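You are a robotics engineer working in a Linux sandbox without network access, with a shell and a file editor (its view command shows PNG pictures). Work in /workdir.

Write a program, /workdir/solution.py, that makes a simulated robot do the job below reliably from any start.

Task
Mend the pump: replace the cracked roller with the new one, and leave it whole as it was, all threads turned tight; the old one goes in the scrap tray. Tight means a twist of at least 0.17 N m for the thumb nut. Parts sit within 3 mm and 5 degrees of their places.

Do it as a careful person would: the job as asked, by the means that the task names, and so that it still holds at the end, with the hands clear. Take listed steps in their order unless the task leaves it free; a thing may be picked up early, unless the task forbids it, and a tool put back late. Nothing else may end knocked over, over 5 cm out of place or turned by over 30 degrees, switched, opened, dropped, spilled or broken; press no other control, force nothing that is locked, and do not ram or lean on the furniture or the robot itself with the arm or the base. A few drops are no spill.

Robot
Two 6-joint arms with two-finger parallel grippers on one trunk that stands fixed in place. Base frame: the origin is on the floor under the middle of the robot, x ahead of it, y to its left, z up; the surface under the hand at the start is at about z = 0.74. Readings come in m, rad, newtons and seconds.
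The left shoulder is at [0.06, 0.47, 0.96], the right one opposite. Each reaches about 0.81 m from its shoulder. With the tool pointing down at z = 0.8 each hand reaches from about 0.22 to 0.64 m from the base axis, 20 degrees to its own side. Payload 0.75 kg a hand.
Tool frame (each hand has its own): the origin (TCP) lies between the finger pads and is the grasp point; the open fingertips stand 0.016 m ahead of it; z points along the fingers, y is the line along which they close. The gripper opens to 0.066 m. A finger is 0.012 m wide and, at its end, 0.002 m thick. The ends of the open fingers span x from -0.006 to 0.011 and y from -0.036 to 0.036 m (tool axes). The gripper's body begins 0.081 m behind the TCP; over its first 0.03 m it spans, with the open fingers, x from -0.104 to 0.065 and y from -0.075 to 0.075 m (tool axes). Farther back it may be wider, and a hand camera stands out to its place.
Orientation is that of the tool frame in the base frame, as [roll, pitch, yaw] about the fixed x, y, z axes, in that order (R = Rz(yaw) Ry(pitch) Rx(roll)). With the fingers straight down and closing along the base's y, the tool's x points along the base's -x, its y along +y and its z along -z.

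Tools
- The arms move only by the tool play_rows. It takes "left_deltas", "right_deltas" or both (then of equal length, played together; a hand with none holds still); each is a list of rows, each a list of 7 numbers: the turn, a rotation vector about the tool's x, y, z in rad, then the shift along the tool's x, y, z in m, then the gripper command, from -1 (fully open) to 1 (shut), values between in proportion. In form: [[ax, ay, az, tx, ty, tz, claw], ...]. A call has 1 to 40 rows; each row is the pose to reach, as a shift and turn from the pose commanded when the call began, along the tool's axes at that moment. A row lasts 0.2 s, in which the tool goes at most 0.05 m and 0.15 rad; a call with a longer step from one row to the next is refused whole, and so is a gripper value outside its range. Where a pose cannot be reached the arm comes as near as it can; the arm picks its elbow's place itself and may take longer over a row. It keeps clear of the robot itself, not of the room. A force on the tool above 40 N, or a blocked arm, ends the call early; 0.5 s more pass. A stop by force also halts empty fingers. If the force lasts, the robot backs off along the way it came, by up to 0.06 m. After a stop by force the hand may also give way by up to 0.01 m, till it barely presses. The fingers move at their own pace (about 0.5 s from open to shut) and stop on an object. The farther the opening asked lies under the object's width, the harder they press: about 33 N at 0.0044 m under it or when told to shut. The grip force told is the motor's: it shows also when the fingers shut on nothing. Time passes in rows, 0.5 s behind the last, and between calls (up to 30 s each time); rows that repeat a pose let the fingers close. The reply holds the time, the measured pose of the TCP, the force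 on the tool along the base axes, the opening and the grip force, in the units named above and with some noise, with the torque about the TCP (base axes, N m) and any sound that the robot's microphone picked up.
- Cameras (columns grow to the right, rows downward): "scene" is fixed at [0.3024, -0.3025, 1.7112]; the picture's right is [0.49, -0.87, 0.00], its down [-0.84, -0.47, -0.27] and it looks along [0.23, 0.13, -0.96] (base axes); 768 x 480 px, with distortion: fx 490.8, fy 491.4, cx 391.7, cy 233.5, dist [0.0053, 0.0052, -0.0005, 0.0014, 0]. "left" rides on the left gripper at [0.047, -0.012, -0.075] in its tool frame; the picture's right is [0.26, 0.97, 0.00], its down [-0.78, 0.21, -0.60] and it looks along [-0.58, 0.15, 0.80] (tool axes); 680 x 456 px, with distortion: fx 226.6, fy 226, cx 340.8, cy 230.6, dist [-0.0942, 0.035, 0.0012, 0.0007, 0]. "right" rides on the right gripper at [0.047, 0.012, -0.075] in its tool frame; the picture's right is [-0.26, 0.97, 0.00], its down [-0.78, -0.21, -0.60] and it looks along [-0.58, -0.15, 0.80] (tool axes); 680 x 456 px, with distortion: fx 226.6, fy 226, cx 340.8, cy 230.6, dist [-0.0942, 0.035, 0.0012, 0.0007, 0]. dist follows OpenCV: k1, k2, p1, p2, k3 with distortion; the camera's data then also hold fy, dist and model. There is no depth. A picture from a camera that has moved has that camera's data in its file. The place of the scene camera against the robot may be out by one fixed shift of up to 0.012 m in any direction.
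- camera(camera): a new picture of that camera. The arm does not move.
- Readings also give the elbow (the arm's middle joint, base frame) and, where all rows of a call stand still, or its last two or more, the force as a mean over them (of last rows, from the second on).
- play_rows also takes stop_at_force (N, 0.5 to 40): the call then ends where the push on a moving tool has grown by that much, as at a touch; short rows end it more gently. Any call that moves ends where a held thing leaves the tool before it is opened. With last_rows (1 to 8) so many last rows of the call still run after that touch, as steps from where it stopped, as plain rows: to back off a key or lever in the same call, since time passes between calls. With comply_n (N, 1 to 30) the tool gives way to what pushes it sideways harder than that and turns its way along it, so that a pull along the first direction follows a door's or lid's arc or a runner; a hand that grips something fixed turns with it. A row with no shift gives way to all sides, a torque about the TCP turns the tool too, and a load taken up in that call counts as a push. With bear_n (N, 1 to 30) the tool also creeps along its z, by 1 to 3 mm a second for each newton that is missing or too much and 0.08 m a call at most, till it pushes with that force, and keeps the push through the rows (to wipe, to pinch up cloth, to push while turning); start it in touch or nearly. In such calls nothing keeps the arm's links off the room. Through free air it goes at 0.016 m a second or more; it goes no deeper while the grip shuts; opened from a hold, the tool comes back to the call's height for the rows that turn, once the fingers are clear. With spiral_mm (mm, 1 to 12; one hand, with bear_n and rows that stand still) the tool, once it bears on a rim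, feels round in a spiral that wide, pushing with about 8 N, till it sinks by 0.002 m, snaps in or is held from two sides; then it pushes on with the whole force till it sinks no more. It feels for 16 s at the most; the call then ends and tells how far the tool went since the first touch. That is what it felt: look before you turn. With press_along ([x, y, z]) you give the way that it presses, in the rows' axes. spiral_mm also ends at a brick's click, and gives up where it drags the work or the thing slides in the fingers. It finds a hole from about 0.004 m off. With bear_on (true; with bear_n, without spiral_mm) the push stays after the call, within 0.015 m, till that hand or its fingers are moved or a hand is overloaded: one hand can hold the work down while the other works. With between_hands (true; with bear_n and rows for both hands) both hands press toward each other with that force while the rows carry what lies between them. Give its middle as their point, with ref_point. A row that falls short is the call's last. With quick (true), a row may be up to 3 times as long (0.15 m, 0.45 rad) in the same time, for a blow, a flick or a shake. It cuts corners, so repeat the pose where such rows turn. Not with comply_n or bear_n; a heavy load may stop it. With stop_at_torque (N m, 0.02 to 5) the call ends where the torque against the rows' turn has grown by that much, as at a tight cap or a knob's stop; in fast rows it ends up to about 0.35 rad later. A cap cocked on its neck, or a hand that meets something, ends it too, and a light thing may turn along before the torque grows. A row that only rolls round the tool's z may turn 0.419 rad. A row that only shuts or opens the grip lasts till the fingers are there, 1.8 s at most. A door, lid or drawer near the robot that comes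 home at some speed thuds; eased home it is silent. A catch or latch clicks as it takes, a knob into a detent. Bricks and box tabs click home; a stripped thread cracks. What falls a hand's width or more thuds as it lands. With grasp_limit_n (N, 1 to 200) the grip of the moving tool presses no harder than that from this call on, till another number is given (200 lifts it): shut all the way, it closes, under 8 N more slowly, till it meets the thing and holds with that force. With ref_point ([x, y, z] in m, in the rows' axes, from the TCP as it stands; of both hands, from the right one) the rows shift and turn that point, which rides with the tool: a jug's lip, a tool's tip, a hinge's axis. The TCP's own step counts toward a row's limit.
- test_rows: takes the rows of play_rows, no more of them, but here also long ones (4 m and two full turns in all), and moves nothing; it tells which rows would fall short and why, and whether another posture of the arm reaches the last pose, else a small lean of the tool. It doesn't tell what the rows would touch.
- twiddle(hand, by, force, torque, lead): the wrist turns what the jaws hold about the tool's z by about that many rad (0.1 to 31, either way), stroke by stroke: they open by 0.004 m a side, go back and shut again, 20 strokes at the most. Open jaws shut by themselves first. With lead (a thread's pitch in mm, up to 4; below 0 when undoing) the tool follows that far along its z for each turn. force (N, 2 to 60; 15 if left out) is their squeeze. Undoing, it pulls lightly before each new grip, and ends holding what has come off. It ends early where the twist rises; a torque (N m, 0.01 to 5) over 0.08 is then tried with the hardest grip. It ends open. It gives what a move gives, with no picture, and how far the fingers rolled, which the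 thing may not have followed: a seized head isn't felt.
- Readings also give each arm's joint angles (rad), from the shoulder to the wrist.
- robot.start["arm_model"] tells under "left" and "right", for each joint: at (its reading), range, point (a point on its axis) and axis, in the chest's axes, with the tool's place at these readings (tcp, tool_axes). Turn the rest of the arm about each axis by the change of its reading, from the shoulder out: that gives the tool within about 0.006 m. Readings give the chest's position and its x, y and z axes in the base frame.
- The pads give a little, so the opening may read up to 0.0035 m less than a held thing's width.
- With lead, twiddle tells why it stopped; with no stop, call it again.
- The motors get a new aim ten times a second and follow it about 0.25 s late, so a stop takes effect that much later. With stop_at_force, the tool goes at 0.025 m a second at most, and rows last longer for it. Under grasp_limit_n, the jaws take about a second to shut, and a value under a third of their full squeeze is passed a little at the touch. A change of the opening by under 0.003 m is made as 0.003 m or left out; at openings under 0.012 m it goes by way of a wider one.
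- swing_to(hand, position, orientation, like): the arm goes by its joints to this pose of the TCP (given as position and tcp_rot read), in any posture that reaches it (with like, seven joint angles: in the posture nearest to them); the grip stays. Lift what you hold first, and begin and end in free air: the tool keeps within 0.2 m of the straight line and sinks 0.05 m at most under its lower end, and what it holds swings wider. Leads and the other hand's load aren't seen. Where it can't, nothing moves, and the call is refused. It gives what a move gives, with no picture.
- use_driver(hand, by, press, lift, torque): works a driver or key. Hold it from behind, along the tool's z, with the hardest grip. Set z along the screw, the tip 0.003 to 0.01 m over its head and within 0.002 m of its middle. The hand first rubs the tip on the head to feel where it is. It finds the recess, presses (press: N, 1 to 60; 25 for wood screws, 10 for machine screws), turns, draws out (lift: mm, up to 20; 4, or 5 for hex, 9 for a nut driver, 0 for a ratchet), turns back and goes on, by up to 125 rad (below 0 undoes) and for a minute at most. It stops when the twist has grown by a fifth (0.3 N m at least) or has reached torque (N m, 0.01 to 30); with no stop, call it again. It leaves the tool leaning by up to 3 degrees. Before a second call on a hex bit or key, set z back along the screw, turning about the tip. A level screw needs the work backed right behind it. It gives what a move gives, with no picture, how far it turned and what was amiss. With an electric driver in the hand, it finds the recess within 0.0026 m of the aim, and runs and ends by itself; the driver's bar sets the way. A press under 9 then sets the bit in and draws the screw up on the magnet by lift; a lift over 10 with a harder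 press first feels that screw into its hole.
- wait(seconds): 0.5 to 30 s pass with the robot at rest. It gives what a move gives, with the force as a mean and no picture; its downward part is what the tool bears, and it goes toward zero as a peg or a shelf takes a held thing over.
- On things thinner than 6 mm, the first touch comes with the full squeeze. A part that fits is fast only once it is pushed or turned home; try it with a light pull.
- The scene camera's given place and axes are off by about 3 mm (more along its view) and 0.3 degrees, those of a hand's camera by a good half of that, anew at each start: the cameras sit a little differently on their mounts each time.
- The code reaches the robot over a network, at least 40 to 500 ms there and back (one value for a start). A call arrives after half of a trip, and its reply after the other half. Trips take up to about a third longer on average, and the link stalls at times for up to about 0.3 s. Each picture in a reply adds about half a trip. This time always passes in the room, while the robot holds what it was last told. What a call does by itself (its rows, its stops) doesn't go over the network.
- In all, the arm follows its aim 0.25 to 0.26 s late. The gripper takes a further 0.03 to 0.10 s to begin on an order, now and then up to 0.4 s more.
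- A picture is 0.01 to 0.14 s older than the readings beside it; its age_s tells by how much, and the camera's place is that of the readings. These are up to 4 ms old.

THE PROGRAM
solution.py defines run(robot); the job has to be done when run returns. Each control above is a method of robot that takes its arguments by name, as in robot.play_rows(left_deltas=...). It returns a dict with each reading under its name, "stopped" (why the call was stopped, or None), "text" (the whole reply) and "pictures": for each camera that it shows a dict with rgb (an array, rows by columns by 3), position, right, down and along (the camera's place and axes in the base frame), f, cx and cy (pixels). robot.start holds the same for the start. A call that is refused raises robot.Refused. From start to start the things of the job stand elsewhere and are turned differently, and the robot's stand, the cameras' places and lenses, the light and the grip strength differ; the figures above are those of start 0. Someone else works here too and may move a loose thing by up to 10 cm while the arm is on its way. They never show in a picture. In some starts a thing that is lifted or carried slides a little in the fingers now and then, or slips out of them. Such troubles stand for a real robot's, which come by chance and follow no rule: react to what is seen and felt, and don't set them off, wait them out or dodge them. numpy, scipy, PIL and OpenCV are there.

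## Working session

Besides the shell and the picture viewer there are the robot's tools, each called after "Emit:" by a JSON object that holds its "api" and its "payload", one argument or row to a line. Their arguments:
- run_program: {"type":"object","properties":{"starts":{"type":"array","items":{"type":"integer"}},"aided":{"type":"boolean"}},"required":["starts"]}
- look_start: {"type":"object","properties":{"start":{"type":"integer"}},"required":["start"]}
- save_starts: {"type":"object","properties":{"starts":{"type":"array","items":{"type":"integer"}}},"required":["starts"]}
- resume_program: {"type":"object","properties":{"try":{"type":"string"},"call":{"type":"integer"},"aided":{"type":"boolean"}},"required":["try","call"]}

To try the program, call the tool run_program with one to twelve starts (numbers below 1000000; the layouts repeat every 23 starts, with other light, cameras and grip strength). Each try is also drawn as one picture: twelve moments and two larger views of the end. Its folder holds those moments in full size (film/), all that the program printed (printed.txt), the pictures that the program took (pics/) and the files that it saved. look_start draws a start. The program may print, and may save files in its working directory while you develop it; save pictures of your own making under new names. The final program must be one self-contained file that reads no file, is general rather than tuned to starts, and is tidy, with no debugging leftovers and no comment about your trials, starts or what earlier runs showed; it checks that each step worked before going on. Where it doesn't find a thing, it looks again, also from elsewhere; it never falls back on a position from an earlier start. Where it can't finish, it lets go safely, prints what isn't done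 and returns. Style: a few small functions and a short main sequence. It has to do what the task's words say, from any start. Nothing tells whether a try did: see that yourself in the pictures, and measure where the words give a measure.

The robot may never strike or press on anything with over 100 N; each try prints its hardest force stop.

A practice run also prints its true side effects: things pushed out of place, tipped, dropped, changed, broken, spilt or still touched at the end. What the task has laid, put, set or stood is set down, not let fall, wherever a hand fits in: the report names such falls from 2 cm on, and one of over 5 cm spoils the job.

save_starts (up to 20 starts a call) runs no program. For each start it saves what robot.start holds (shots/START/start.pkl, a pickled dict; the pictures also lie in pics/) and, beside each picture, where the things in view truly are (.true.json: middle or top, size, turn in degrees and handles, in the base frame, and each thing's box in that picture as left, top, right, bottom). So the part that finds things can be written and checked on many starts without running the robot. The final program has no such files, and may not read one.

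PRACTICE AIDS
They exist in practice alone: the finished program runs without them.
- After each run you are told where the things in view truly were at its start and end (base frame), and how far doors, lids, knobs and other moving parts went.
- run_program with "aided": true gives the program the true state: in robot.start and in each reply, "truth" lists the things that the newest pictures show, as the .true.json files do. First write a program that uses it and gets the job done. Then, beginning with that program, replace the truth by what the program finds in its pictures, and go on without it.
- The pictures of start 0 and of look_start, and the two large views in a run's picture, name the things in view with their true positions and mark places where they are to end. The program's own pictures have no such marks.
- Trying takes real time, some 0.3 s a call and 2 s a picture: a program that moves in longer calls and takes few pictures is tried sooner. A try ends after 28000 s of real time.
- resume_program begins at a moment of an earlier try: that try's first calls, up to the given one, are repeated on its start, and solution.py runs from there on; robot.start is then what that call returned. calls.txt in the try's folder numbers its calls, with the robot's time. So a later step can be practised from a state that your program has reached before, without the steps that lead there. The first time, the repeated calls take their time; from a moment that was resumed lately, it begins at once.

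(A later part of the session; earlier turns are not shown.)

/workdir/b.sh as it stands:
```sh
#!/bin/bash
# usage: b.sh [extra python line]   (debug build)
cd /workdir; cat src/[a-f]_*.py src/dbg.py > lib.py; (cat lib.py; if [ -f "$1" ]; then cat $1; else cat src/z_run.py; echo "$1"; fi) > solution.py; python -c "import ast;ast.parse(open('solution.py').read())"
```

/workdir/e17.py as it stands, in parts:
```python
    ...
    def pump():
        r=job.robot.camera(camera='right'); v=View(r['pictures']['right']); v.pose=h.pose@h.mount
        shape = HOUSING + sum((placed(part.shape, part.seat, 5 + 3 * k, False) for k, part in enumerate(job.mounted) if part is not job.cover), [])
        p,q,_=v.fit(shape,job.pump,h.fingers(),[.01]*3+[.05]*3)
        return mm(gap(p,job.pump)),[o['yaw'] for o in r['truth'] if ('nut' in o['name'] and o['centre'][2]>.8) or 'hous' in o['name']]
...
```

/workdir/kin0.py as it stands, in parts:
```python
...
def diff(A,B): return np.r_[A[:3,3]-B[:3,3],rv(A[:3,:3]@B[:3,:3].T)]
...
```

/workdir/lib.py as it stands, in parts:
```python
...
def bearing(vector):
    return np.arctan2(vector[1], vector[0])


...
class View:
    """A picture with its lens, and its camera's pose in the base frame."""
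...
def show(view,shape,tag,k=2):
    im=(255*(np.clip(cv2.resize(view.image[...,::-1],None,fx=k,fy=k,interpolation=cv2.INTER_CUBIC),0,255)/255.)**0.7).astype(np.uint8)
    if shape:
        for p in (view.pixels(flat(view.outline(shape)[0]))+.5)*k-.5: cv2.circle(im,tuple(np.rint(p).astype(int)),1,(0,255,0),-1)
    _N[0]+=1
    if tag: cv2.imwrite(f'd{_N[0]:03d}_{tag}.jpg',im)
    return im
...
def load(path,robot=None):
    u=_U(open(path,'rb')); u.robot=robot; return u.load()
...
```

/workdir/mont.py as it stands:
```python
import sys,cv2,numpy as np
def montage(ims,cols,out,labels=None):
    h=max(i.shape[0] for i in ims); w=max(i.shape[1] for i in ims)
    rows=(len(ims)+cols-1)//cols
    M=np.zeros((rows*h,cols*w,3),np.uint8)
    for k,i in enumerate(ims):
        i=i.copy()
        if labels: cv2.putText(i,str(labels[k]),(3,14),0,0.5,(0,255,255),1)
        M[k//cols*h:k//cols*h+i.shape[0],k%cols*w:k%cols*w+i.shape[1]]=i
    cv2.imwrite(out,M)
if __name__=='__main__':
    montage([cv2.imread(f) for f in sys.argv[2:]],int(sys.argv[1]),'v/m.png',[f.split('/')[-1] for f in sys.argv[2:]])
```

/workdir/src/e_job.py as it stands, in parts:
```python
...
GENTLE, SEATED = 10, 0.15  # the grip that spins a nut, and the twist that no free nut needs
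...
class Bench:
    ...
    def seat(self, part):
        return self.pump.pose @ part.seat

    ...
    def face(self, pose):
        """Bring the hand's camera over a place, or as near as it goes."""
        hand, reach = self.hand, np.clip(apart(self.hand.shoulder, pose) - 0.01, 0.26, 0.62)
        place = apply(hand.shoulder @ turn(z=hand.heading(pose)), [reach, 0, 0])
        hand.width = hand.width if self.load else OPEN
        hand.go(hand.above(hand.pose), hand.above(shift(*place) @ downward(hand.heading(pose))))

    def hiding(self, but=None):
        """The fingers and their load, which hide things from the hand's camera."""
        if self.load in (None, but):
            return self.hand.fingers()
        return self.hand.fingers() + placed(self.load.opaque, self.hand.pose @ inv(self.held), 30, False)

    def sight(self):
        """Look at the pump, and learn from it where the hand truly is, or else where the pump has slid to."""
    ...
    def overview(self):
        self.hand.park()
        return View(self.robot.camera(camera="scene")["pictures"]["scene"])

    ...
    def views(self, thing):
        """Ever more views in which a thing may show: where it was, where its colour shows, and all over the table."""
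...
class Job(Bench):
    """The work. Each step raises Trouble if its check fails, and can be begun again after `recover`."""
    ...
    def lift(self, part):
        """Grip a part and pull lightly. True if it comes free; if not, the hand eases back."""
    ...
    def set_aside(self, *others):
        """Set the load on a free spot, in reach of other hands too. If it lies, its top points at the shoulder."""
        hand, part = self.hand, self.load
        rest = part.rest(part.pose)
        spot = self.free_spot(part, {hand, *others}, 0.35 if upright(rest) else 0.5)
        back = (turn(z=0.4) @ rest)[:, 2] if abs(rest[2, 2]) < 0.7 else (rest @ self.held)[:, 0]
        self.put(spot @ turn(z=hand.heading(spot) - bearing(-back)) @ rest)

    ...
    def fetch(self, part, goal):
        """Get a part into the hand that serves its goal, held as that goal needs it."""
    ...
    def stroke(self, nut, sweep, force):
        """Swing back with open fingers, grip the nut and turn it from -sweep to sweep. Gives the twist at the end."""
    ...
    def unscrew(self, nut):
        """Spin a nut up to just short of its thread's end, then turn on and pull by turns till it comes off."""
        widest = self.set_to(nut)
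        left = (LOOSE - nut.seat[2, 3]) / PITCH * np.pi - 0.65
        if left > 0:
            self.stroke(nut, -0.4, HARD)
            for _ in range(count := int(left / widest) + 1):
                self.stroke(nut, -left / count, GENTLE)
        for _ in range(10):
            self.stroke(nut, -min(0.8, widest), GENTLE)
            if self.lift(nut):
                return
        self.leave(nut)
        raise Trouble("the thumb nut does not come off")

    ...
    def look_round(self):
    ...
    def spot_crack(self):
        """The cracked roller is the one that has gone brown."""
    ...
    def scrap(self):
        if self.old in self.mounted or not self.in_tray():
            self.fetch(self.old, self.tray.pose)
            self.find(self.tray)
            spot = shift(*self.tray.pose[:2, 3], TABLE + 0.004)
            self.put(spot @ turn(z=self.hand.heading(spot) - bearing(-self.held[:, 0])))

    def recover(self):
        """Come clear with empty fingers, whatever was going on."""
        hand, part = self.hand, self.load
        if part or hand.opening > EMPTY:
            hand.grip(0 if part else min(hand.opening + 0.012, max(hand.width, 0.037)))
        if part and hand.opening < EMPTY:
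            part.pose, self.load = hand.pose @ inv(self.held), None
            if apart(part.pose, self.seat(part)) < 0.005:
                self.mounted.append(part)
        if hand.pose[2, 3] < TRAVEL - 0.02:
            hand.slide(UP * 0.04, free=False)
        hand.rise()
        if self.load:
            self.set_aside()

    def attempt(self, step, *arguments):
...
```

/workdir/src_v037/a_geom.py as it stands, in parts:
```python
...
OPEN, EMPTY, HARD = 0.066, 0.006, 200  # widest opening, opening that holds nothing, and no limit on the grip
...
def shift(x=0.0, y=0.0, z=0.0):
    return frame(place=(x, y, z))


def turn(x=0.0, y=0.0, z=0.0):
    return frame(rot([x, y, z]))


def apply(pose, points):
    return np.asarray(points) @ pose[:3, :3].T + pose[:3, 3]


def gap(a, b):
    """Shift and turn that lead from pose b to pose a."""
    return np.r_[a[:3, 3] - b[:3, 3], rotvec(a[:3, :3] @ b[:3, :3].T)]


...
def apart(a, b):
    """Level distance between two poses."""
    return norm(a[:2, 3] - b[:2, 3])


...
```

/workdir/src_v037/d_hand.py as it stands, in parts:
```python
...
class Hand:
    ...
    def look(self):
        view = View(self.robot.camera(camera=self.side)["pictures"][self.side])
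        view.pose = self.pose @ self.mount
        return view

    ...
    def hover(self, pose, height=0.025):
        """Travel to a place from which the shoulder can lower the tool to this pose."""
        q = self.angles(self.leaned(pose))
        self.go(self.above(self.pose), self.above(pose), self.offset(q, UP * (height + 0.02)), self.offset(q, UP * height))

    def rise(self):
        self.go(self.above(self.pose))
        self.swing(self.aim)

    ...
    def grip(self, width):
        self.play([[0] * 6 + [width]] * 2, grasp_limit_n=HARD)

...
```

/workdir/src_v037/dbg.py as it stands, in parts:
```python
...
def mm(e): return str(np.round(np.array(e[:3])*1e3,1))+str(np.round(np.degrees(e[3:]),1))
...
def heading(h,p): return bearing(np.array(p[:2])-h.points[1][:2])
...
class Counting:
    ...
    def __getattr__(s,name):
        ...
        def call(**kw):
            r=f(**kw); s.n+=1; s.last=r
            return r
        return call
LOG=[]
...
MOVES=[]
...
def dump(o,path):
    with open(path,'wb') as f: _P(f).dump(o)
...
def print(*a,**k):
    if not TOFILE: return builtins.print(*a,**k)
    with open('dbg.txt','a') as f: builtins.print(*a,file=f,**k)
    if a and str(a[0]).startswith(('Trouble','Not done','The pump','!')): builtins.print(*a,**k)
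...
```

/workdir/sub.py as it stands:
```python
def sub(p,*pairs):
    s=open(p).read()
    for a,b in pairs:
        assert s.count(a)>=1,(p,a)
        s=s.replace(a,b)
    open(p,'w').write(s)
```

```bash
cd /workdir && python - <<'EOF'
from sub import sub
sub('src/e_job.py',
('''            self.stroke(nut, -min(0.8, widest), GENTLE)
            if self.lift(nut):
                return
''','''            self.stroke(nut, -min(0.7, widest), GENTLE)
            if self.lift(nut):
                return self.hand.rise()
'''),
('''        if part or hand.opening > EMPTY:
            hand.grip(0 if part else min(hand.opening + 0.012, max(hand.width, 0.037)))
        if part and hand.opening < EMPTY:
            part.pose, self.load = hand.pose @ inv(self.held), None
            if apart(part.pose, self.seat(part)) < 0.005:
                self.mounted.append(part)
''','''        if part:
            hand.grip(0)
        if part and hand.opening < EMPTY:
            part.pose, self.load = hand.pose @ inv(self.held), None
            if apart(part.pose, self.seat(part)) < 0.005:
                self.mounted.append(part)
        if not self.load:
            hand.grip(min(hand.opening + 0.012, max(hand.width, 0.037)))
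'''))
sub('src/dbg.py',
('''            r=f(**kw); s.n+=1; s.last=r
''','''            if name=='play_rows' and DROP and DROP[0].load is DROP[1]:
                key=next(k for k in kw if 'deltas' in k); rows=np.array(kw[key])
                way=np.cumsum(norm(np.diff(np.r_[np.zeros((1,3)),rows[:,3:6]],axis=0),axis=1))
                if way[-1]>DROP[2]:
                    k=np.searchsorted(way,DROP[2]); rows=rows[:k+3]; rows[k:,6]=1-2*(DROP[0].hand.opening+.012)/OPEN
                    print('! DROP',DROP[1].name); DROP.clear()
                    f(**{key:rows.tolist()}); r=f(**{key:[[0]*6+[1]]*3}); s.n+=2; s.last=r
                    return {**r,'stopped':'injected drop'}
                DROP[2]-=way[-1]
            r=f(**kw); s.n+=1; s.last=r
'''),('LOG=[]\n','LOG=[]\nDROP=[]\n'))
EOF
cat > e22.py <<'EOF'
TRIES=3
def run(robot):
    rng=np.random.default_rng(int(robot.start['pictures']['scene']['rgb'].sum()))
    robot=Counting(robot); job=Job(robot); job.look_round(); job.attempt(job.lay_ready); SAMPLES=[]
    def sample(part,step,lo=0.,hi=.13):
        DROP[:]=job,part,rng.uniform(lo,hi); d=DROP[2]
        try: step(part)
        except Trouble as t: print('!',t)
        if DROP: print('! no drop'); DROP.clear(); job.recover(); return
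        job.recover()
        if part in job.mounted: job.mounted.remove(part)
        h=job.hand; views=[]
        for dx,dy in ((0,0),(-.05,.05),(-.05,-.05)):
            job.face(shift(*apply(turn(z=h.heading(job.pump.pose)),[dx,dy,0]))@job.pump.pose)
            try: v=job.sight()
            except Trouble: v=h.look()
            views.append((v.raw,v.pose,job.hiding(),robot.last['truth']))
        v=job.overview(); views.append((v.raw,v.pose,[],robot.last['truth']))
        SAMPLES.append((part.name,part.pose,job.pump.pose,[(p.name,p.seat.copy()) for p in job.mounted],part.seat.copy(),views))
        T=[o for o in robot.last['truth'] if o['name']==part.name]
        print('! sample',part.name,round(d,3),'from',mm(gap(inv(job.pump.pose)@part.pose,shift()))[:22],'to',[((apply(inv(job.pump.pose),o['centre'])*1e3).round().tolist(),o['tilt']) for o in T])
        dump(SAMPLES,'samples.pkl')
    for n in job.nuts: sample(n,job.take_off)
    if rng.random()<.4:
        sample(job.cover,job.take_off)
    elif job.attempt(job.take_off,job.cover):
        if rng.random()<.4:
            sample(job.bridge,job.take_off)
        elif job.attempt(job.take_off,job.bridge):
            job.spot_crack()
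            def over(p):
                job.fetch(p,job.seat(p)); DROP[2]=9; job.hand.hover(job.seat(p)@job.held,p.rise+.02); DROP[2]=rng.uniform(0,.13); job.set_aside()
            sample(job.old,lambda p:job.scrap())
            sample(job.new,over,9,9)
            sample(job.bridge,over,9,9)
    dump(LOG, 'log.pkl'); dump(MOVES, 'moves.pkl')
EOF
./b.sh e22.py
```

```text
(no output)
```

Emit:
{"api": "run_program", "payload": {
  "starts": [300,301,302,303,304,305,306,307,308,309,311,312],
  "aided": true
}}

```text
start 300: the program ran to its end; ended at 531 s after 235 calls; force stops 0; side effects: dp worn was dropped, not set down; picture: runs/039_start300/film.png
truly, at the start (base frame, m): dosing pump housing middle [0.429, 0.052, 0.801], turned -135.0 degrees; pump roller middle [0.445, 0.06, 0.82], turned -135.0 degrees; new roller middle [0.603, 0.219, 0.751], turned 87.0 degrees; roller bridge middle [0.433, 0.048, 0.84], turned -135.0 degrees; pump cover middle [0.433, 0.048, 0.841], turned -135.0 degrees; thumb nut middle [0.476, 0.091, 0.86], turned -135.0 degrees; thumb nut middle [0.39, 0.005, 0.86], turned -135.0 degrees; cracked roller middle [0.421, 0.036, 0.82], turned -135.0 degrees; scrap tray top [0.525, -0.238, 0.744], turned -85.0 degrees; scrap tray middle [0.525, -0.238, 0.752], turned -85.0 degrees; doser spares board middle [0.531, 0.244, 0.75], turned -90.0 degrees
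truly, at the end (base frame, m): dosing pump housing middle [0.427, 0.053, 0.801], turned -135.0 degrees; pump roller middle [0.443, 0.061, 0.82], turned -135.0 degrees; new roller middle [0.419, 0.037, 0.82], turned -107.0 degrees; roller bridge middle [0.49, 0.469, 0.745], turned -14.0 degrees; pump cover middle [0.369, 0.291, 0.766], turned -30.0 degrees; thumb nut middle [0.423, 0.262, 0.785], turned 16.0 degrees; cracked roller middle [0.659, 0.074, 0.754], turned -56.0 degrees; scrap tray top [0.525, -0.238, 0.744], turned -85.0 degrees; doser spares board middle [0.531, 0.244, 0.75], turned -90.0 degrees; scrap tray middle [0.525, -0.238, 0.752], turned -85.0 degrees
! DROP thumb nut
! injected drop
! sample thumb nut 0.02 from [ 60.6   1.9 187. ][ - to [([64.0, 5.0, 126.0], 0), ([-59.0, 3.0, 120.0], 0)]
! DROP thumb nut
! injected drop
! sample thumb nut 0.062 from [-61.5   1.  187.3][ - to [([63.0, 4.0, 126.0], 0), ([-60.0, 5.0, 126.0], 0)]
! DROP cracked roller
! injected drop
! sample cracked roller 0.114 from [-91.1   4.7 170.9][-6 to [([180.0, -138.0, 14.0], 0)]
! DROP new roller
! injected drop
! sample new roller 9.0 from [-18.9  19.4 180.7][-4 to [([-16.0, 5.0, 80.0], 0)]
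! the bridge is not where it should be
! no drop

start 301: the program ran to its end; ended at 510 s after 236 calls; force stops 0; side effects: dp nut0 on the floor; dp nut1 on the floor; picture: runs/039_start301/film.png
truly, at the start (base frame, m): dosing pump housing middle [0.507, -0.103, 0.801], turned -118.0 degrees; pump roller middle [0.521, -0.091, 0.82], turned -118.0 degrees; new roller middle [0.471, 0.215, 0.751], turned -119.0 degrees; roller bridge middle [0.513, -0.106, 0.84], turned -118.0 degrees; pump cover middle [0.513, -0.106, 0.841], turned -118.0 degrees; thumb nut middle [0.541, -0.053, 0.86], turned -118.0 degrees; thumb nut middle [0.484, -0.16, 0.86], turned -118.0 degrees; cracked roller middle [0.505, -0.121, 0.82], turned -118.0 degrees; scrap tray top [0.51, -0.39, 0.744], turned -107.0 degrees; doser spares board middle [0.536, 0.159, 0.75], turned -95.0 degrees; scrap tray middle [0.51, -0.39, 0.752], turned -107.0 degrees
truly, at the end (base frame, m): dosing pump housing middle [0.504, -0.104, 0.801], turned -116.0 degrees; pump roller middle [0.517, -0.092, 0.82], turned -116.0 degrees; new roller middle [0.329, -0.007, 0.754], turned -102.0 degrees; roller bridge middle [0.51, -0.107, 0.84], turned -117.0 degrees; pump cover middle [0.311, -0.234, 0.766], turned 54.0 degrees; thumb nut middle [0.14, -2.632, 0.013], turned -132.0 degrees; cracked roller middle [0.502, -0.122, 0.82], turned -116.0 degrees; scrap tray top [0.51, -0.39, 0.744], turned -107.0 degrees; scrap tray middle [0.51, -0.39, 0.752], turned -107.0 degrees; doser spares board middle [0.536, 0.159, 0.75], turned -95.0 degrees
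! DROP thumb nut
! injected drop
! sample thumb nut 0.112 from [  2.5  11.3 213.6][ - to [([20.0, 18.0, 124.0], 90), ([-74.0, 14.0, 120.0], 0)]
! DROP thumb nut
! injected drop
! sample thumb nut 0.01 from [-63.    3.4 185.9][   to [([20.0, 18.0, 124.0], 90), ([-74.0, 14.0, 126.0], 0)]
! DROP cover
! injected drop
! sample cover 0.113 from [-60.7  89.4 169.5][-0 to []

start 302: the program ran to its end; ended at 522 s after 272 calls; force stops 0; side effects: dp worn was dropped, not set down; picture: runs/039_start302/film.png
truly, at the start (base frame, m): dosing pump housing middle [0.482, 0.067, 0.801], turned -73.0 degrees; pump roller middle [0.482, 0.085, 0.82], turned -73.0 degrees; new roller middle [0.615, 0.249, 0.754], turned -167.0 degrees; roller bridge middle [0.487, 0.069, 0.84], turned -73.0 degrees; pump cover middle [0.487, 0.069, 0.841], turned -73.0 degrees; thumb nut middle [0.469, 0.127, 0.86], turned -73.0 degrees; thumb nut middle [0.506, 0.011, 0.86], turned -73.0 degrees; cracked roller middle [0.493, 0.052, 0.82], turned -73.0 degrees; scrap tray top [0.55, -0.223, 0.744], turned -80.0 degrees; scrap tray middle [0.55, -0.223, 0.752], turned -80.0 degrees
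truly, at the end (base frame, m): dosing pump housing middle [0.481, 0.066, 0.801], turned -73.0 degrees; pump roller middle [0.482, 0.084, 0.82], turned -73.0 degrees; new roller middle [0.491, 0.052, 0.848], turned 148.0 degrees; roller bridge middle [0.464, 0.071, 0.823], turned -93.0 degrees; pump cover middle [0.371, 0.305, 0.766], turned -27.0 degrees; thumb nut middle [0.426, 0.276, 0.785], turned 28.0 degrees; cracked roller middle [0.491, 0.052, 0.82], turned -79.0 degrees; scrap tray top [0.55, -0.223, 0.744], turned -80.0 degrees; doser spares board middle [0.587, 0.339, 0.75], turned -97.0 degrees; scrap tray middle [0.55, -0.223, 0.752], turned -80.0 degrees
! DROP thumb nut
! injected drop
! sample thumb nut 0.037 from [ 62.3  -5.1 184.3][-1 to [([-62.0, -4.0, 120.0], 0), ([60.0, -5.0, 126.0], 0)]
! DROP thumb nut
! injected drop
! sample thumb nut 0.014 from [-66.8   0.8 186.3][-0 to [([-68.0, -2.0, 126.0], 0), ([54.0, -3.0, 126.0], 0)]
! DROP cracked roller
! injected drop
! sample cracked roller 0.076 from [ 31.4 -67.  171.7][ 1 to [([10.0, -3.0, 80.0], 0)]
! DROP new roller
! injected drop
! sample new roller 9.0 from [ -1.1  13.7 173.2][ 2 to [([11.0, -2.0, 108.0], 0)]
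! DROP bridge
! injected drop
! sample bridge 9.0 from [-48.9 -67.2 200.1][ 1 to []

start 303: the program ran to its end; ended at 360 s after 174 calls; force stops 0; side effects: none; picture: runs/039_start303/film.png
truly, at the start (base frame, m): dosing pump housing middle [0.455, -0.143, 0.801], turned -126.0 degrees; pump roller middle [0.47, -0.132, 0.82], turned -126.0 degrees; new roller middle [0.636, 0.119, 0.751], turned -94.0 degrees; roller bridge middle [0.46, -0.146, 0.84], turned -126.0 degrees; pump cover middle [0.46, -0.146, 0.841], turned -126.0 degrees; thumb nut middle [0.496, -0.097, 0.86], turned -126.0 degrees; thumb nut middle [0.425, -0.196, 0.86], turned -126.0 degrees; cracked roller middle [0.45, -0.16, 0.82], turned -126.0 degrees; scrap tray top [0.629, -0.381, 0.744], turned -110.0 degrees; doser spares board middle [0.568, 0.155, 0.75], turned -93.0 degrees
truly, at the end (base frame, m): dosing pump housing middle [0.455, -0.143, 0.801], turned -126.0 degrees; pump roller middle [0.47, -0.132, 0.82], turned -126.0 degrees; new roller middle [0.33, -0.008, 0.754], turned 176.0 degrees; roller bridge middle [0.46, -0.146, 0.84], turned -126.0 degrees; pump cover middle [0.46, -0.147, 0.841], turned -125.0 degrees; thumb nut middle [0.517, -0.045, 0.749], turned -63.0 degrees; thumb nut middle [0.439, -0.17, 0.86], turned 32.0 degrees; cracked roller middle [0.45, -0.16, 0.82], turned -126.0 degrees; scrap tray top [0.629, -0.381, 0.744], turned -110.0 degrees; scrap tray middle [0.629, -0.381, 0.752], turned -110.0 degrees
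! DROP thumb nut
! injected drop
! sample thumb nut 0.025 from [ 58.9   1.8 181.8][   to [([66.0, 2.0, 126.0], 0), ([-57.0, -3.0, 120.0], 0)]
! DROP thumb nut
! injected drop
! sample thumb nut 0.001 from [-63.2   1.3 181.2][   to [([66.0, 2.0, 126.0], 0), ([-57.0, -3.0, 126.0], 0)]
! DROP cover
! injected drop
! sample cover 0.068 from [-50.9 -49.1 156.1][ - to []

start 304: the program ran to its end; ended at 472 s after 233 calls; force stops 0; side effects: dp nut1 on the floor; picture: runs/039_start304/film.png
truly, at the start (base frame, m): dosing pump housing middle [0.456, -0.063, 0.801], turned -145.0 degrees; pump roller middle [0.474, -0.058, 0.82], turned -145.0 degrees; new roller middle [0.585, 0.178, 0.762], turned 48.0 degrees; roller bridge middle [0.46, -0.068, 0.84], turned -145.0 degrees; pump cover middle [0.46, -0.068, 0.841], turned -145.0 degrees; thumb nut middle [0.51, -0.033, 0.86], turned -145.0 degrees; thumb nut middle [0.41, -0.103, 0.86], turned -145.0 degrees; cracked roller middle [0.445, -0.078, 0.82], turned -145.0 degrees; scrap tray top [0.57, -0.377, 0.744], turned -107.0 degrees; doser spares board middle [0.552, 0.147, 0.75], turned -73.0 degrees; scrap tray middle [0.57, -0.377, 0.752], turned -107.0 degrees
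truly, at the end (base frame, m): dosing pump housing middle [0.455, -0.064, 0.801], turned -145.0 degrees; pump roller middle [0.473, -0.058, 0.82], turned -144.0 degrees; new roller middle [0.29, 0.038, 0.754], turned 17.0 degrees; roller bridge middle [0.459, -0.069, 0.84], turned -144.0 degrees; pump cover middle [0.46, -0.102, 0.847], turned -159.0 degrees; thumb nut middle [0.446, -0.167, 0.753], turned -58.0 degrees; thumb nut middle [-0.331, -1.405, 0.012], turned -103.0 degrees; cracked roller middle [0.445, -0.078, 0.82], turned -145.0 degrees; scrap tray top [0.57, -0.377, 0.744], turned -107.0 degrees; scrap tray middle [0.57, -0.377, 0.752], turned -107.0 degrees
Trouble: the new roller is not where it should be.
! DROP thumb nut
! injected drop
! sample thumb nut 0.017 from [ 58.8  -2.6 185.8][   to [([55.0, -10.0, 126.0], 0), ([-67.0, -9.0, 120.0], 0)]
! DROP thumb nut
! injected drop
! sample thumb nut 0.063 from [-68.5  -1.6 183.6][   to [([49.0, -10.0, 126.0], 0), ([-73.0, -10.0, 126.0], 0)]
! DROP cover
! injected drop
! sample cover 0.105 from [-57.8 -74.6 162.7][ 0 to []

start 305: the program ran to its end; ended at 719 s after 311 calls; force stops 0; side effects: dp nut0 on the floor; dp worn was dropped, not set down; picture: runs/039_start305/film.png
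truly, at the start (base frame, m): dosing pump housing middle [0.465, -0.069, 0.801], turned -140.0 degrees; pump roller middle [0.482, -0.062, 0.82], turned -140.0 degrees; new roller middle [0.537, 0.207, 0.751], turned 11.0 degrees; roller bridge middle [0.468, -0.073, 0.84], turned -140.0 degrees; pump cover middle [0.468, -0.073, 0.841], turned -140.0 degrees; thumb nut middle [0.515, -0.034, 0.86], turned -140.0 degrees; thumb nut middle [0.422, -0.113, 0.86], turned -140.0 degrees; cracked roller middle [0.455, -0.084, 0.82], turned -140.0 degrees; scrap tray top [0.62, -0.39, 0.744], turned -99.0 degrees; doser spares board middle [0.587, 0.131, 0.75], turned -86.0 degrees
truly, at the end (base frame, m): dosing pump housing middle [0.465, -0.069, 0.801], turned -140.0 degrees; pump roller middle [0.481, -0.063, 0.82], turned -140.0 degrees; new roller middle [0.524, -0.154, 0.751], turned -74.0 degrees; roller bridge middle [0.312, -0.101, 0.745], turned -132.0 degrees; pump cover middle [0.369, -0.309, 0.766], turned -154.0 degrees; thumb nut middle [0.315, -0.336, 0.785], turned -115.0 degrees; cracked roller middle [0.432, -0.188, 0.754], turned -146.0 degrees; scrap tray top [0.62, -0.39, 0.744], turned -99.0 degrees; scrap tray middle [0.62, -0.39, 0.752], turned -99.0 degrees
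! DROP thumb nut
! injected drop
! sample thumb nut 0.04 from [ 56.8  -1.5 178.6][   to []
! DROP thumb nut
! injected drop
! sample thumb nut 0.082 from [-98.8 -25.3 192.7][   to []
! DROP cracked roller
! injected drop
! sample cracked roller 0.082 from [-16.8 -70.5 168.2][-0 to []
! DROP new roller
! injected drop
! sample new roller 9.0 from [-46.7 -79.4 176.4][-0 to [([-13.0, -94.0, 11.0], 90)]
! the bridge is not where it should be
! no drop

start 306: the program ran to its end; ended at 483 s after 230 calls; force stops 0; side effects: dp nut0 on the floor; picture: runs/039_start306/film.png
truly, at the start (base frame, m): dosing pump housing middle [0.471, 0.067, 0.801], turned -29.0 degrees; pump roller middle [0.459, 0.08, 0.82], turned -29.0 degrees; new roller middle [0.56, 0.306, 0.751], turned -108.0 degrees; roller bridge middle [0.474, 0.072, 0.84], turned -29.0 degrees; pump cover middle [0.474, 0.072, 0.841], turned -29.0 degrees; thumb nut middle [0.421, 0.101, 0.86], turned -29.0 degrees; thumb nut middle [0.528, 0.043, 0.86], turned -29.0 degrees; cracked roller middle [0.489, 0.064, 0.82], turned -29.0 degrees; scrap tray top [0.623, -0.267, 0.744], turned -97.0 degrees; scrap tray middle [0.623, -0.267, 0.752], turned -97.0 degrees
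truly, at the end (base frame, m): 
! DROP thumb nut
! injected drop
! sample thumb nut 0.092 from [ 30.1  17.9 203.2][-0 to []
! DROP thumb nut
! injected drop
! sample thumb nut 0.106 from [-114.5   57.3  195.5] to []
! DROP cover
! injected drop
! sample cover 0.097 from [-56.8  78.5 165.6][-0 to []

start 307: the program ran to its end; ended at 537 s after 260 calls; force stops 0; side effects: none; picture: runs/039_start307/film.png
truly, at the start (base frame, m): dosing pump housing middle [0.46, -0.059, 0.801], turned -83.0 degrees; pump roller middle [0.463, -0.041, 0.82], turned -83.0 degrees; new roller middle [0.564, 0.263, 0.751], turned -10.0 degrees; roller bridge middle [0.466, -0.058, 0.84], turned -83.0 degrees; pump cover middle [0.466, -0.058, 0.841], turned -83.0 degrees; thumb nut middle [0.458, 0.002, 0.86], turned -83.0 degrees; thumb nut middle [0.473, -0.119, 0.86], turned -83.0 degrees; cracked roller middle [0.468, -0.075, 0.82], turned -83.0 degrees; scrap tray top [0.546, -0.304, 0.744], turned -87.0 degrees; doser spares board middle [0.549, 0.196, 0.75], turned -97.0 degrees; scrap tray middle [0.546, -0.304, 0.752], turned -87.0 degrees
truly, at the end (base frame, m): dosing pump housing middle [0.458, -0.057, 0.801], turned -82.0 degrees; pump roller middle [0.462, -0.039, 0.82], turned -82.0 degrees; new roller middle [0.283, 0.008, 0.754], turned 31.0 degrees; roller bridge middle [0.464, -0.056, 0.84], turned -82.0 degrees; pump cover middle [0.464, -0.056, 0.841], turned -82.0 degrees; thumb nut middle [0.456, 0.004, 0.866], turned -51.0 degrees; thumb nut middle [0.473, -0.117, 0.866], turned -48.0 degrees; cracked roller middle [0.467, -0.073, 0.82], turned -82.0 degrees; scrap tray top [0.546, -0.304, 0.744], turned -87.0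 degrees; scrap tray middle [0.546, -0.304, 0.752], turned -87.0 degrees; doser spares board middle [0.549, 0.196, 0.75], turned -97.0 degrees
Trouble: the new roller is not where it should be.
! DROP thumb nut
! injected drop
! sample thumb nut 0.005 from [ 63.4  -5.1 182.2][ 1 to [([-56.0, -9.0, 120.0], 0), ([66.0, -9.0, 126.0], 0)]
! DROP thumb nut
! injected drop
! sample thumb nut 0.018 from [-64.1  -4.6 186.3][-0 to [([-58.0, -11.0, 126.0], 0), ([64.0, -9.0, 126.0], 0)]
! DROP cover
! injected drop
! sample cover 0.01 from [ -0.2   3.3 145.9][ 5 to []

start 308: the program ran to its end; ended at 507 s after 243 calls; force stops 0; side effects: dp nut0 on the floor; dp nut1 on the floor; dp worn was dropped, not set down; picture: runs/039_start308/film.png
truly, at the start (base frame, m): dosing pump housing middle [0.456, -0.087, 0.801], turned -63.0 degrees; pump roller middle [0.454, -0.069, 0.82], turned -63.0 degrees; new roller middle [0.581, 0.268, 0.751], turned -175.0 degrees; roller bridge middle [0.462, -0.084, 0.84], turned -63.0 degrees; pump cover middle [0.462, -0.084, 0.841], turned -63.0 degrees; thumb nut middle [0.434, -0.03, 0.86], turned -63.0 degrees; thumb nut middle [0.49, -0.138, 0.86], turned -63.0 degrees; cracked roller middle [0.47, -0.099, 0.82], turned -63.0 degrees; scrap tray top [0.575, -0.302, 0.744], turned -66.0 degrees; scrap tray middle [0.575, -0.302, 0.752], turned -66.0 degrees; doser spares board middle [0.581, 0.192, 0.75], turned -92.0 degrees
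truly, at the end (base frame, m): dosing pump housing middle [0.455, -0.087, 0.801], turned -62.0 degrees; pump roller middle [0.452, -0.069, 0.82], turned -62.0 degrees; new roller middle [0.54, -0.114, 0.817], turned -54.0 degrees; roller bridge middle [0.46, -0.084, 0.84], turned -62.0 degrees; pump cover middle [0.392, -0.346, 0.766], turned -160.0 degrees; cracked roller middle [0.468, -0.099, 0.82], turned -47.0 degrees; scrap tray top [0.575, -0.302, 0.744], turned -66.0 degrees; scrap tray middle [0.575, -0.302, 0.752], turned -66.0 degrees; doser spares board middle [0.581, 0.192, 0.75], turned -92.0 degrees
! DROP thumb nut
! injected drop
! sample thumb nut 0.09 from [ 75.4 -44.6 197.8][ 0 to [([-56.0, -4.0, 120.0], 0)]
! DROP thumb nut
! injected drop
! sample thumb nut 0.04 from [-60.   -2.6 184.8][ 3 to [([-42.0, -12.0, 124.0], 90)]
! DROP cracked roller
! injected drop
! sample cracked roller 0.055 from [ 47.3   2.8 168. ][   to [([21.0, -5.0, 80.0], 0)]
! DROP new roller
! injected drop
! sample new roller 9.0 from [102.  -14.3 178.8][   to [([67.0, 52.0, 77.0], 0)]
! DROP bridge
! injected drop
! sample bridge 9.0 from [  0.3  -1.1 187.9][4. to []

start 309: the program ran to its end; ended at 345 s after 171 calls; force stops 0; side effects: none; picture: runs/039_start309/film.png
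truly, at the start (base frame, m): dosing pump housing middle [0.417, 0.053, 0.801], turned -144.0 degrees; pump roller middle [0.434, 0.058, 0.82], turned -144.0 degrees; new roller middle [0.553, 0.267, 0.762], turned 52.0 degrees; roller bridge middle [0.421, 0.048, 0.84], turned -144.0 degrees; pump cover middle [0.421, 0.048, 0.841], turned -144.0 degrees; thumb nut middle [0.47, 0.084, 0.86], turned -144.0 degrees; thumb nut middle [0.371, 0.012, 0.86], turned -144.0 degrees; cracked roller middle [0.407, 0.038, 0.82], turned -144.0 degrees; scrap tray top [0.497, -0.268, 0.744], turned -87.0 degrees; doser spares board middle [0.501, 0.236, 0.75], turned -108.0 degrees; scrap tray middle [0.497, -0.268, 0.752], turned -87.0 degrees; doser leaflet middle [0.776, 0.063, 0.873], turned -100.0 degrees
truly, at the end (base frame, m): dosing pump housing middle [0.416, 0.054, 0.801], turned -144.0 degrees; pump roller middle [0.434, 0.059, 0.82], turned -144.0 degrees; new roller middle [0.553, 0.267, 0.762], turned 52.0 degrees; roller bridge middle [0.419, 0.049, 0.84], turned -145.0 degrees; pump cover middle [0.367, 0.301, 0.766], turned 151.0 degrees; thumb nut middle [0.445, 0.106, 0.812], turned -127.0 degrees; thumb nut middle [0.291, -0.001, 0.749], turned 27.0 degrees; cracked roller middle [0.406, 0.039, 0.82], turned -144.0 degrees; scrap tray top [0.497, -0.268, 0.744], turned -87.0 degrees; scrap tray middle [0.497, -0.268, 0.752], turned -87.0 degrees; doser spares board middle [0.501, 0.236, 0.75], turned -108.0 degrees
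! DROP thumb nut
! injected drop
! sample thumb nut 0.074 from [ 66.   28.4 191.7][ - to [([45.0, 24.0, 72.0], 180), ([-70.0, -5.0, 120.0], 0)]
! DROP thumb nut
! injected drop
! sample thumb nut 0.098 from [ -4.8  57.4 201.5][ - to [([45.0, 24.0, 72.0], 180), ([-142.0, 35.0, 9.0], 180)]
! DROP bridge
! injected drop
! sample bridge 0.017 from [ -1.    2.3 164.3][-2 to []

start 311: the program ran to its end; ended at 590 s after 246 calls; force stops 0; side effects: none; picture: runs/039_start311/film.png
truly, at the start (base frame, m): dosing pump housing middle [0.526, -0.103, 0.801], turned -117.0 degrees; pump roller middle [0.539, -0.09, 0.82], turned -117.0 degrees; new roller middle [0.474, 0.146, 0.762], turned -66.0 degrees; roller bridge middle [0.531, -0.105, 0.84], turned -117.0 degrees; pump cover middle [0.531, -0.105, 0.841], turned -117.0 degrees; thumb nut middle [0.558, -0.051, 0.86], turned -117.0 degrees; thumb nut middle [0.504, -0.16, 0.86], turned -117.0 degrees; cracked roller middle [0.523, -0.121, 0.82], turned -117.0 degrees; scrap tray top [0.509, -0.358, 0.744], turned -94.0 degrees; scrap tray middle [0.509, -0.358, 0.752], turned -94.0 degrees; doser spares board middle [0.51, 0.17, 0.75], turned -72.0 degrees
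truly, at the end (base frame, m): dosing pump housing middle [0.524, -0.102, 0.801], turned -115.0 degrees; pump roller middle [0.536, -0.089, 0.82], turned -115.0 degrees; new roller middle [0.334, -0.008, 0.754], turned -90.0 degrees; roller bridge middle [0.55, -0.115, 0.82], turned -118.0 degrees; pump cover middle [0.295, -0.204, 0.766], turned -132.0 degrees; thumb nut middle [0.539, 0.298, 0.749], turned 24.0 degrees; thumb nut middle [0.49, -0.229, 0.749], turned 176.0 degrees; cracked roller middle [0.522, -0.12, 0.82], turned -115.0 degrees; scrap tray top [0.509, -0.358, 0.744], turned -94.0 degrees; scrap tray middle [0.509, -0.358, 0.752], turned -94.0 degrees; doser spares board middle [0.51, 0.17, 0.75], turned -72.0 degrees
! DROP thumb nut
! injected drop
! sample thumb nut 0.077 from [ 29.5   5.  205.5][ - to [([360.0, 167.0, 9.0], 180), ([-65.0, -5.0, 120.0], 0)]
! DROP thumb nut
! injected drop
! sample thumb nut 0.077 from [-103.1   14.7  193.4] to [([360.0, 167.0, 9.0], 180), ([-133.0, -23.0, 9.0], 180)]
! DROP bridge
! injected drop
! sample bridge 0.037 from [ -4.7   1.3 174.4][-1 to []

start 312: the program ran to its end; ended at 424 s after 198 calls; force stops 0; side effects: none; picture: runs/039_start312/film.png
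truly, at the start (base frame, m): dosing pump housing middle [0.464, -0.068, 0.801], turned -52.0 degrees; pump roller middle [0.458, -0.051, 0.82], turned -52.0 degrees; new roller middle [0.496, 0.188, 0.762], turned -161.0 degrees; roller bridge middle [0.469, -0.064, 0.84], turned -52.0 degrees; pump cover middle [0.469, -0.064, 0.841], turned -52.0 degrees; thumb nut middle [0.431, -0.016, 0.86], turned -52.0 degrees; thumb nut middle [0.507, -0.112, 0.86], turned -52.0 degrees; cracked roller middle [0.48, -0.078, 0.82], turned -52.0 degrees; scrap tray top [0.5, -0.299, 0.744], turned -117.0 degrees; doser spares board middle [0.522, 0.214, 0.75], turned -81.0 degrees; scrap tray middle [0.5, -0.299, 0.752], turned -117.0 degrees
truly, at the end (base frame, m): dosing pump housing middle [0.459, -0.07, 0.801], turned -49.0 degrees; pump roller middle [0.453, -0.053, 0.82], turned -49.0 degrees; new roller middle [0.288, 0.019, 0.754], turned 170.0 degrees; roller bridge middle [0.456, -0.089, 0.82], turned -34.0 degrees; pump cover middle [0.582, -0.137, 0.766], turned 47.0 degrees; thumb nut middle [0.546, -0.084, 0.816], turned -50.0 degrees; cracked roller middle [0.476, -0.079, 0.82], turned -50.0 degrees; scrap tray top [0.5, -0.3, 0.744], turned -118.0 degrees; scrap tray middle [0.5, -0.3, 0.752], turned -118.0 degrees; doser spares board middle [0.522, 0.214, 0.75], turned -81.0 degrees
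! DROP thumb nut
! injected drop
! sample thumb nut 0.074 from [ 66.6 -32.  196.9][ 3 to [([-61.0, -1.0, 120.0], 0), ([68.0, 47.0, 76.0], 90)]
! DROP thumb nut
! injected drop
! sample thumb nut 0.047 from [-61.2  -3.2 183.3][ 1 to [([68.0, 48.0, 76.0], 90)]
! DROP cover
! injected drop
! sample cover 0.129 from [107.2 -46.9 159.6][   to []
```

```bash
cd /workdir && cat > t27.py <<'EOF'
from lib import *
import glob
from mont import montage
def samples():
    for f in sorted(glob.glob('runs/*/samples.pkl')):
        for k,s in enumerate(load(f)): yield (f[14:17]+f'.{k}',*s)
def mk(raw,pose,*_): v=View(raw); v.pose=pose; return v
if __name__=='__main__':
    ims=[];lab=[]
    for tag,name,frm,pump,mounted,seat,views in samples():
        T={tuple(o['centre']):o for v in views for o in v[3] if name in o['name']}
        L=[((apply(inv(pump),o['centre'])*1e3).round().tolist(),round(o['yaw']-np.degrees(bearing(pump[:,0]))),o['tilt']) for o in T.values()]
        print(tag,name,L)
        if tag in '301.0 302.3 302.4 304.2 306.2 308.1 308.3 309.0 309.2 311.2 312.0 312.2'.split():
            ims.append(show(mk(*views[0]),None,'',1)[0:360,100:580]); lab.append(tag+name)
    montage(ims,4,'v/m.png',lab)
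EOF
python t27.py; grep -B4 -A1 "^Trouble" runs/039_start30[47]/dbg.txt | cut -c1-330
```

```text
300.0 thumb nut [([64.0, 5.0, 126.0], -141, 0), ([-59.0, 3.0, 120.0], -179, 0)]
300.1 thumb nut [([63.0, 4.0, 126.0], -142, 0), ([-60.0, 5.0, 126.0], -133, 0)]
300.2 cracked roller [([180.0, -138.0, 14.0], -101, 0)]
300.3 new roller [([-16.0, 5.0, 80.0], -152, 0)]
301.0 thumb nut [([20.0, 18.0, 124.0], -88, 90), ([-74.0, 14.0, 120.0], -178, 0)]
301.1 thumb nut [([20.0, 18.0, 124.0], -88, 90), ([-74.0, 14.0, 126.0], -147, 0)]
301.2 cover [([-219.0, 131.0, 26.0], -8, 156)]
302.0 thumb nut [([-62.0, -4.0, 120.0], 0, 0), ([60.0, -5.0, 126.0], 54, 0)]
302.1 thumb nut [([-68.0, -2.0, 126.0], 48, 0), ([54.0, -3.0, 126.0], 54, 0)]
302.2 cracked roller [([10.0, -3.0, 80.0], -5, 0)]
302.3 new roller [([11.0, -2.0, 108.0], 221, 0)]
302.4 bridge [([-16.0, -23.0, 83.0], -20, 86)]
303.0 thumb nut [([66.0, 2.0, 126.0], -125, 0), ([-57.0, -3.0, 120.0], -178, 0)]
303.1 thumb nut [([66.0, 2.0, 126.0], -125, 0), ([-57.0, -3.0, 126.0], -144, 0)]
303.2 cover [([3.0, -0.0, 101.0], -177, 0)]
304.0 thumb nut [([55.0, -10.0, 126.0], -103, 0), ([-67.0, -9.0, 120.0], -181, 0)]
304.1 thumb nut [([49.0, -10.0, 126.0], -103, 0), ([-73.0, -10.0, 126.0], -139, 0)]
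304.2 cover [([-31.0, -38.0, 107.0], -194, 31)]
305.0 thumb nut []
305.1 thumb nut []
305.2 cracked roller []
305.3 new roller [([-13.0, -94.0, 11.0], -114, 90)]
306.0 thumb nut []
306.1 thumb nut []
306.2 cover []
307.0 thumb nut [([-56.0, -9.0, 120.0], 0, 0), ([66.0, -9.0, 126.0], 33, 0)]
307.1 thumb nut [([-58.0, -11.0, 126.0], 30, 0), ([64.0, -9.0, 126.0], 35, 0)]
307.2 cover [([3.0, -10.0, 101.0], 1, 0)]
308.0 thumb nut [([-56.0, -4.0, 120.0], 0, 0), ([10.0, -467.0, -731.0], 221, 180)]
308.1 thumb nut [([-42.0, -12.0, 124.0], 88, 90)]
308.2 cracked roller [([21.0, -5.0, 80.0], 16, 0)]
308.3 new roller [([67.0, 52.0, 77.0], 9, 0)]
308.4 bridge [([4.0, -5.0, 100.0], 1, 0)]
309.0 thumb nut [([45.0, 24.0, 72.0], -164, 180), ([-70.0, -5.0, 120.0], -182, 0)]
309.1 thumb nut [([45.0, 24.0, 72.0], -165, 180), ([-142.0, 35.0, 9.0], -11, 180)]
309.2 bridge [([-11.0, -5.0, 100.0], -183, 0)]
311.0 thumb nut [([360.0, 167.0, 9.0], -40, 180), ([-65.0, -5.0, 120.0], -179, 0)]
311.1 thumb nut [([360.0, 167.0, 9.0], -40, 180), ([-133.0, -23.0, 9.0], 112, 180)]
311.2 bridge [([-5.0, -26.0, 80.0], -182, 167)]
312.0 thumb nut [([-61.0, -1.0, 120.0], -1, 0), ([68.0, 47.0, 76.0], -2, 90)]
312.1 thumb nut [([68.0, 48.0, 76.0], -2, 90)]
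312.2 cover [([132.0, 39.0, 26.0], 95, 180)]
runs/039_start304/dbg.txt-  sight [-1.1  7.1 -0.2][ 1.3 -2.8 -0.1] 0.8 chi 3
runs/039_start304/dbg.txt- find new roller 3 1.0 [583.4 190.4 742.8][  0.   -0.  118.6]
runs/039_start304/dbg.txt- find new roller 1 0.98 [583.  190.4 743. ][ 0.   0.  66.8]
runs/039_start304/dbg.txt-  measure new roller [-6.5 -5.   0.1][-0.1 -0.6 -0.1] 0.18
runs/039_start304/dbg.txt:Trouble: the new roller is not where it should be.
runs/039_start304/dbg.txt-trouble t 30.5 p [582.3 188.7 787.9] op 0.0351 F [10.  -5.9  0.1] M [0.1  0.33 0.02] gf 0.0 []
--
runs/039_start307/dbg.txt-  sight [10.3  9.4 -2.7][ 1.2 -0.1 -0.8] 0.89 chi 1
runs/039_start307/dbg.txt- find new roller 2 0.88 [568.1 256.2 749.2][ 10.4 122.2 122.2]
runs/039_start307/dbg.txt- find new roller 1 1.0 [567.6 256.  751.5][ 10.9 121.9 121.9]
runs/039_start307/dbg.txt-  measure new roller [ 0.3 -0.  -0.1][ 0.  -0.  -0.1] 0.01
runs/039_start307/dbg.txt:Trouble: the new roller is not where it should be.
runs/039_start307/dbg.txt-trouble t 32.4 p [570.  271.  772.6] op 0.035 F [-14.5   6.   -0.3] M [-0.11 -0.34  0.03] gf 0.1 []
```

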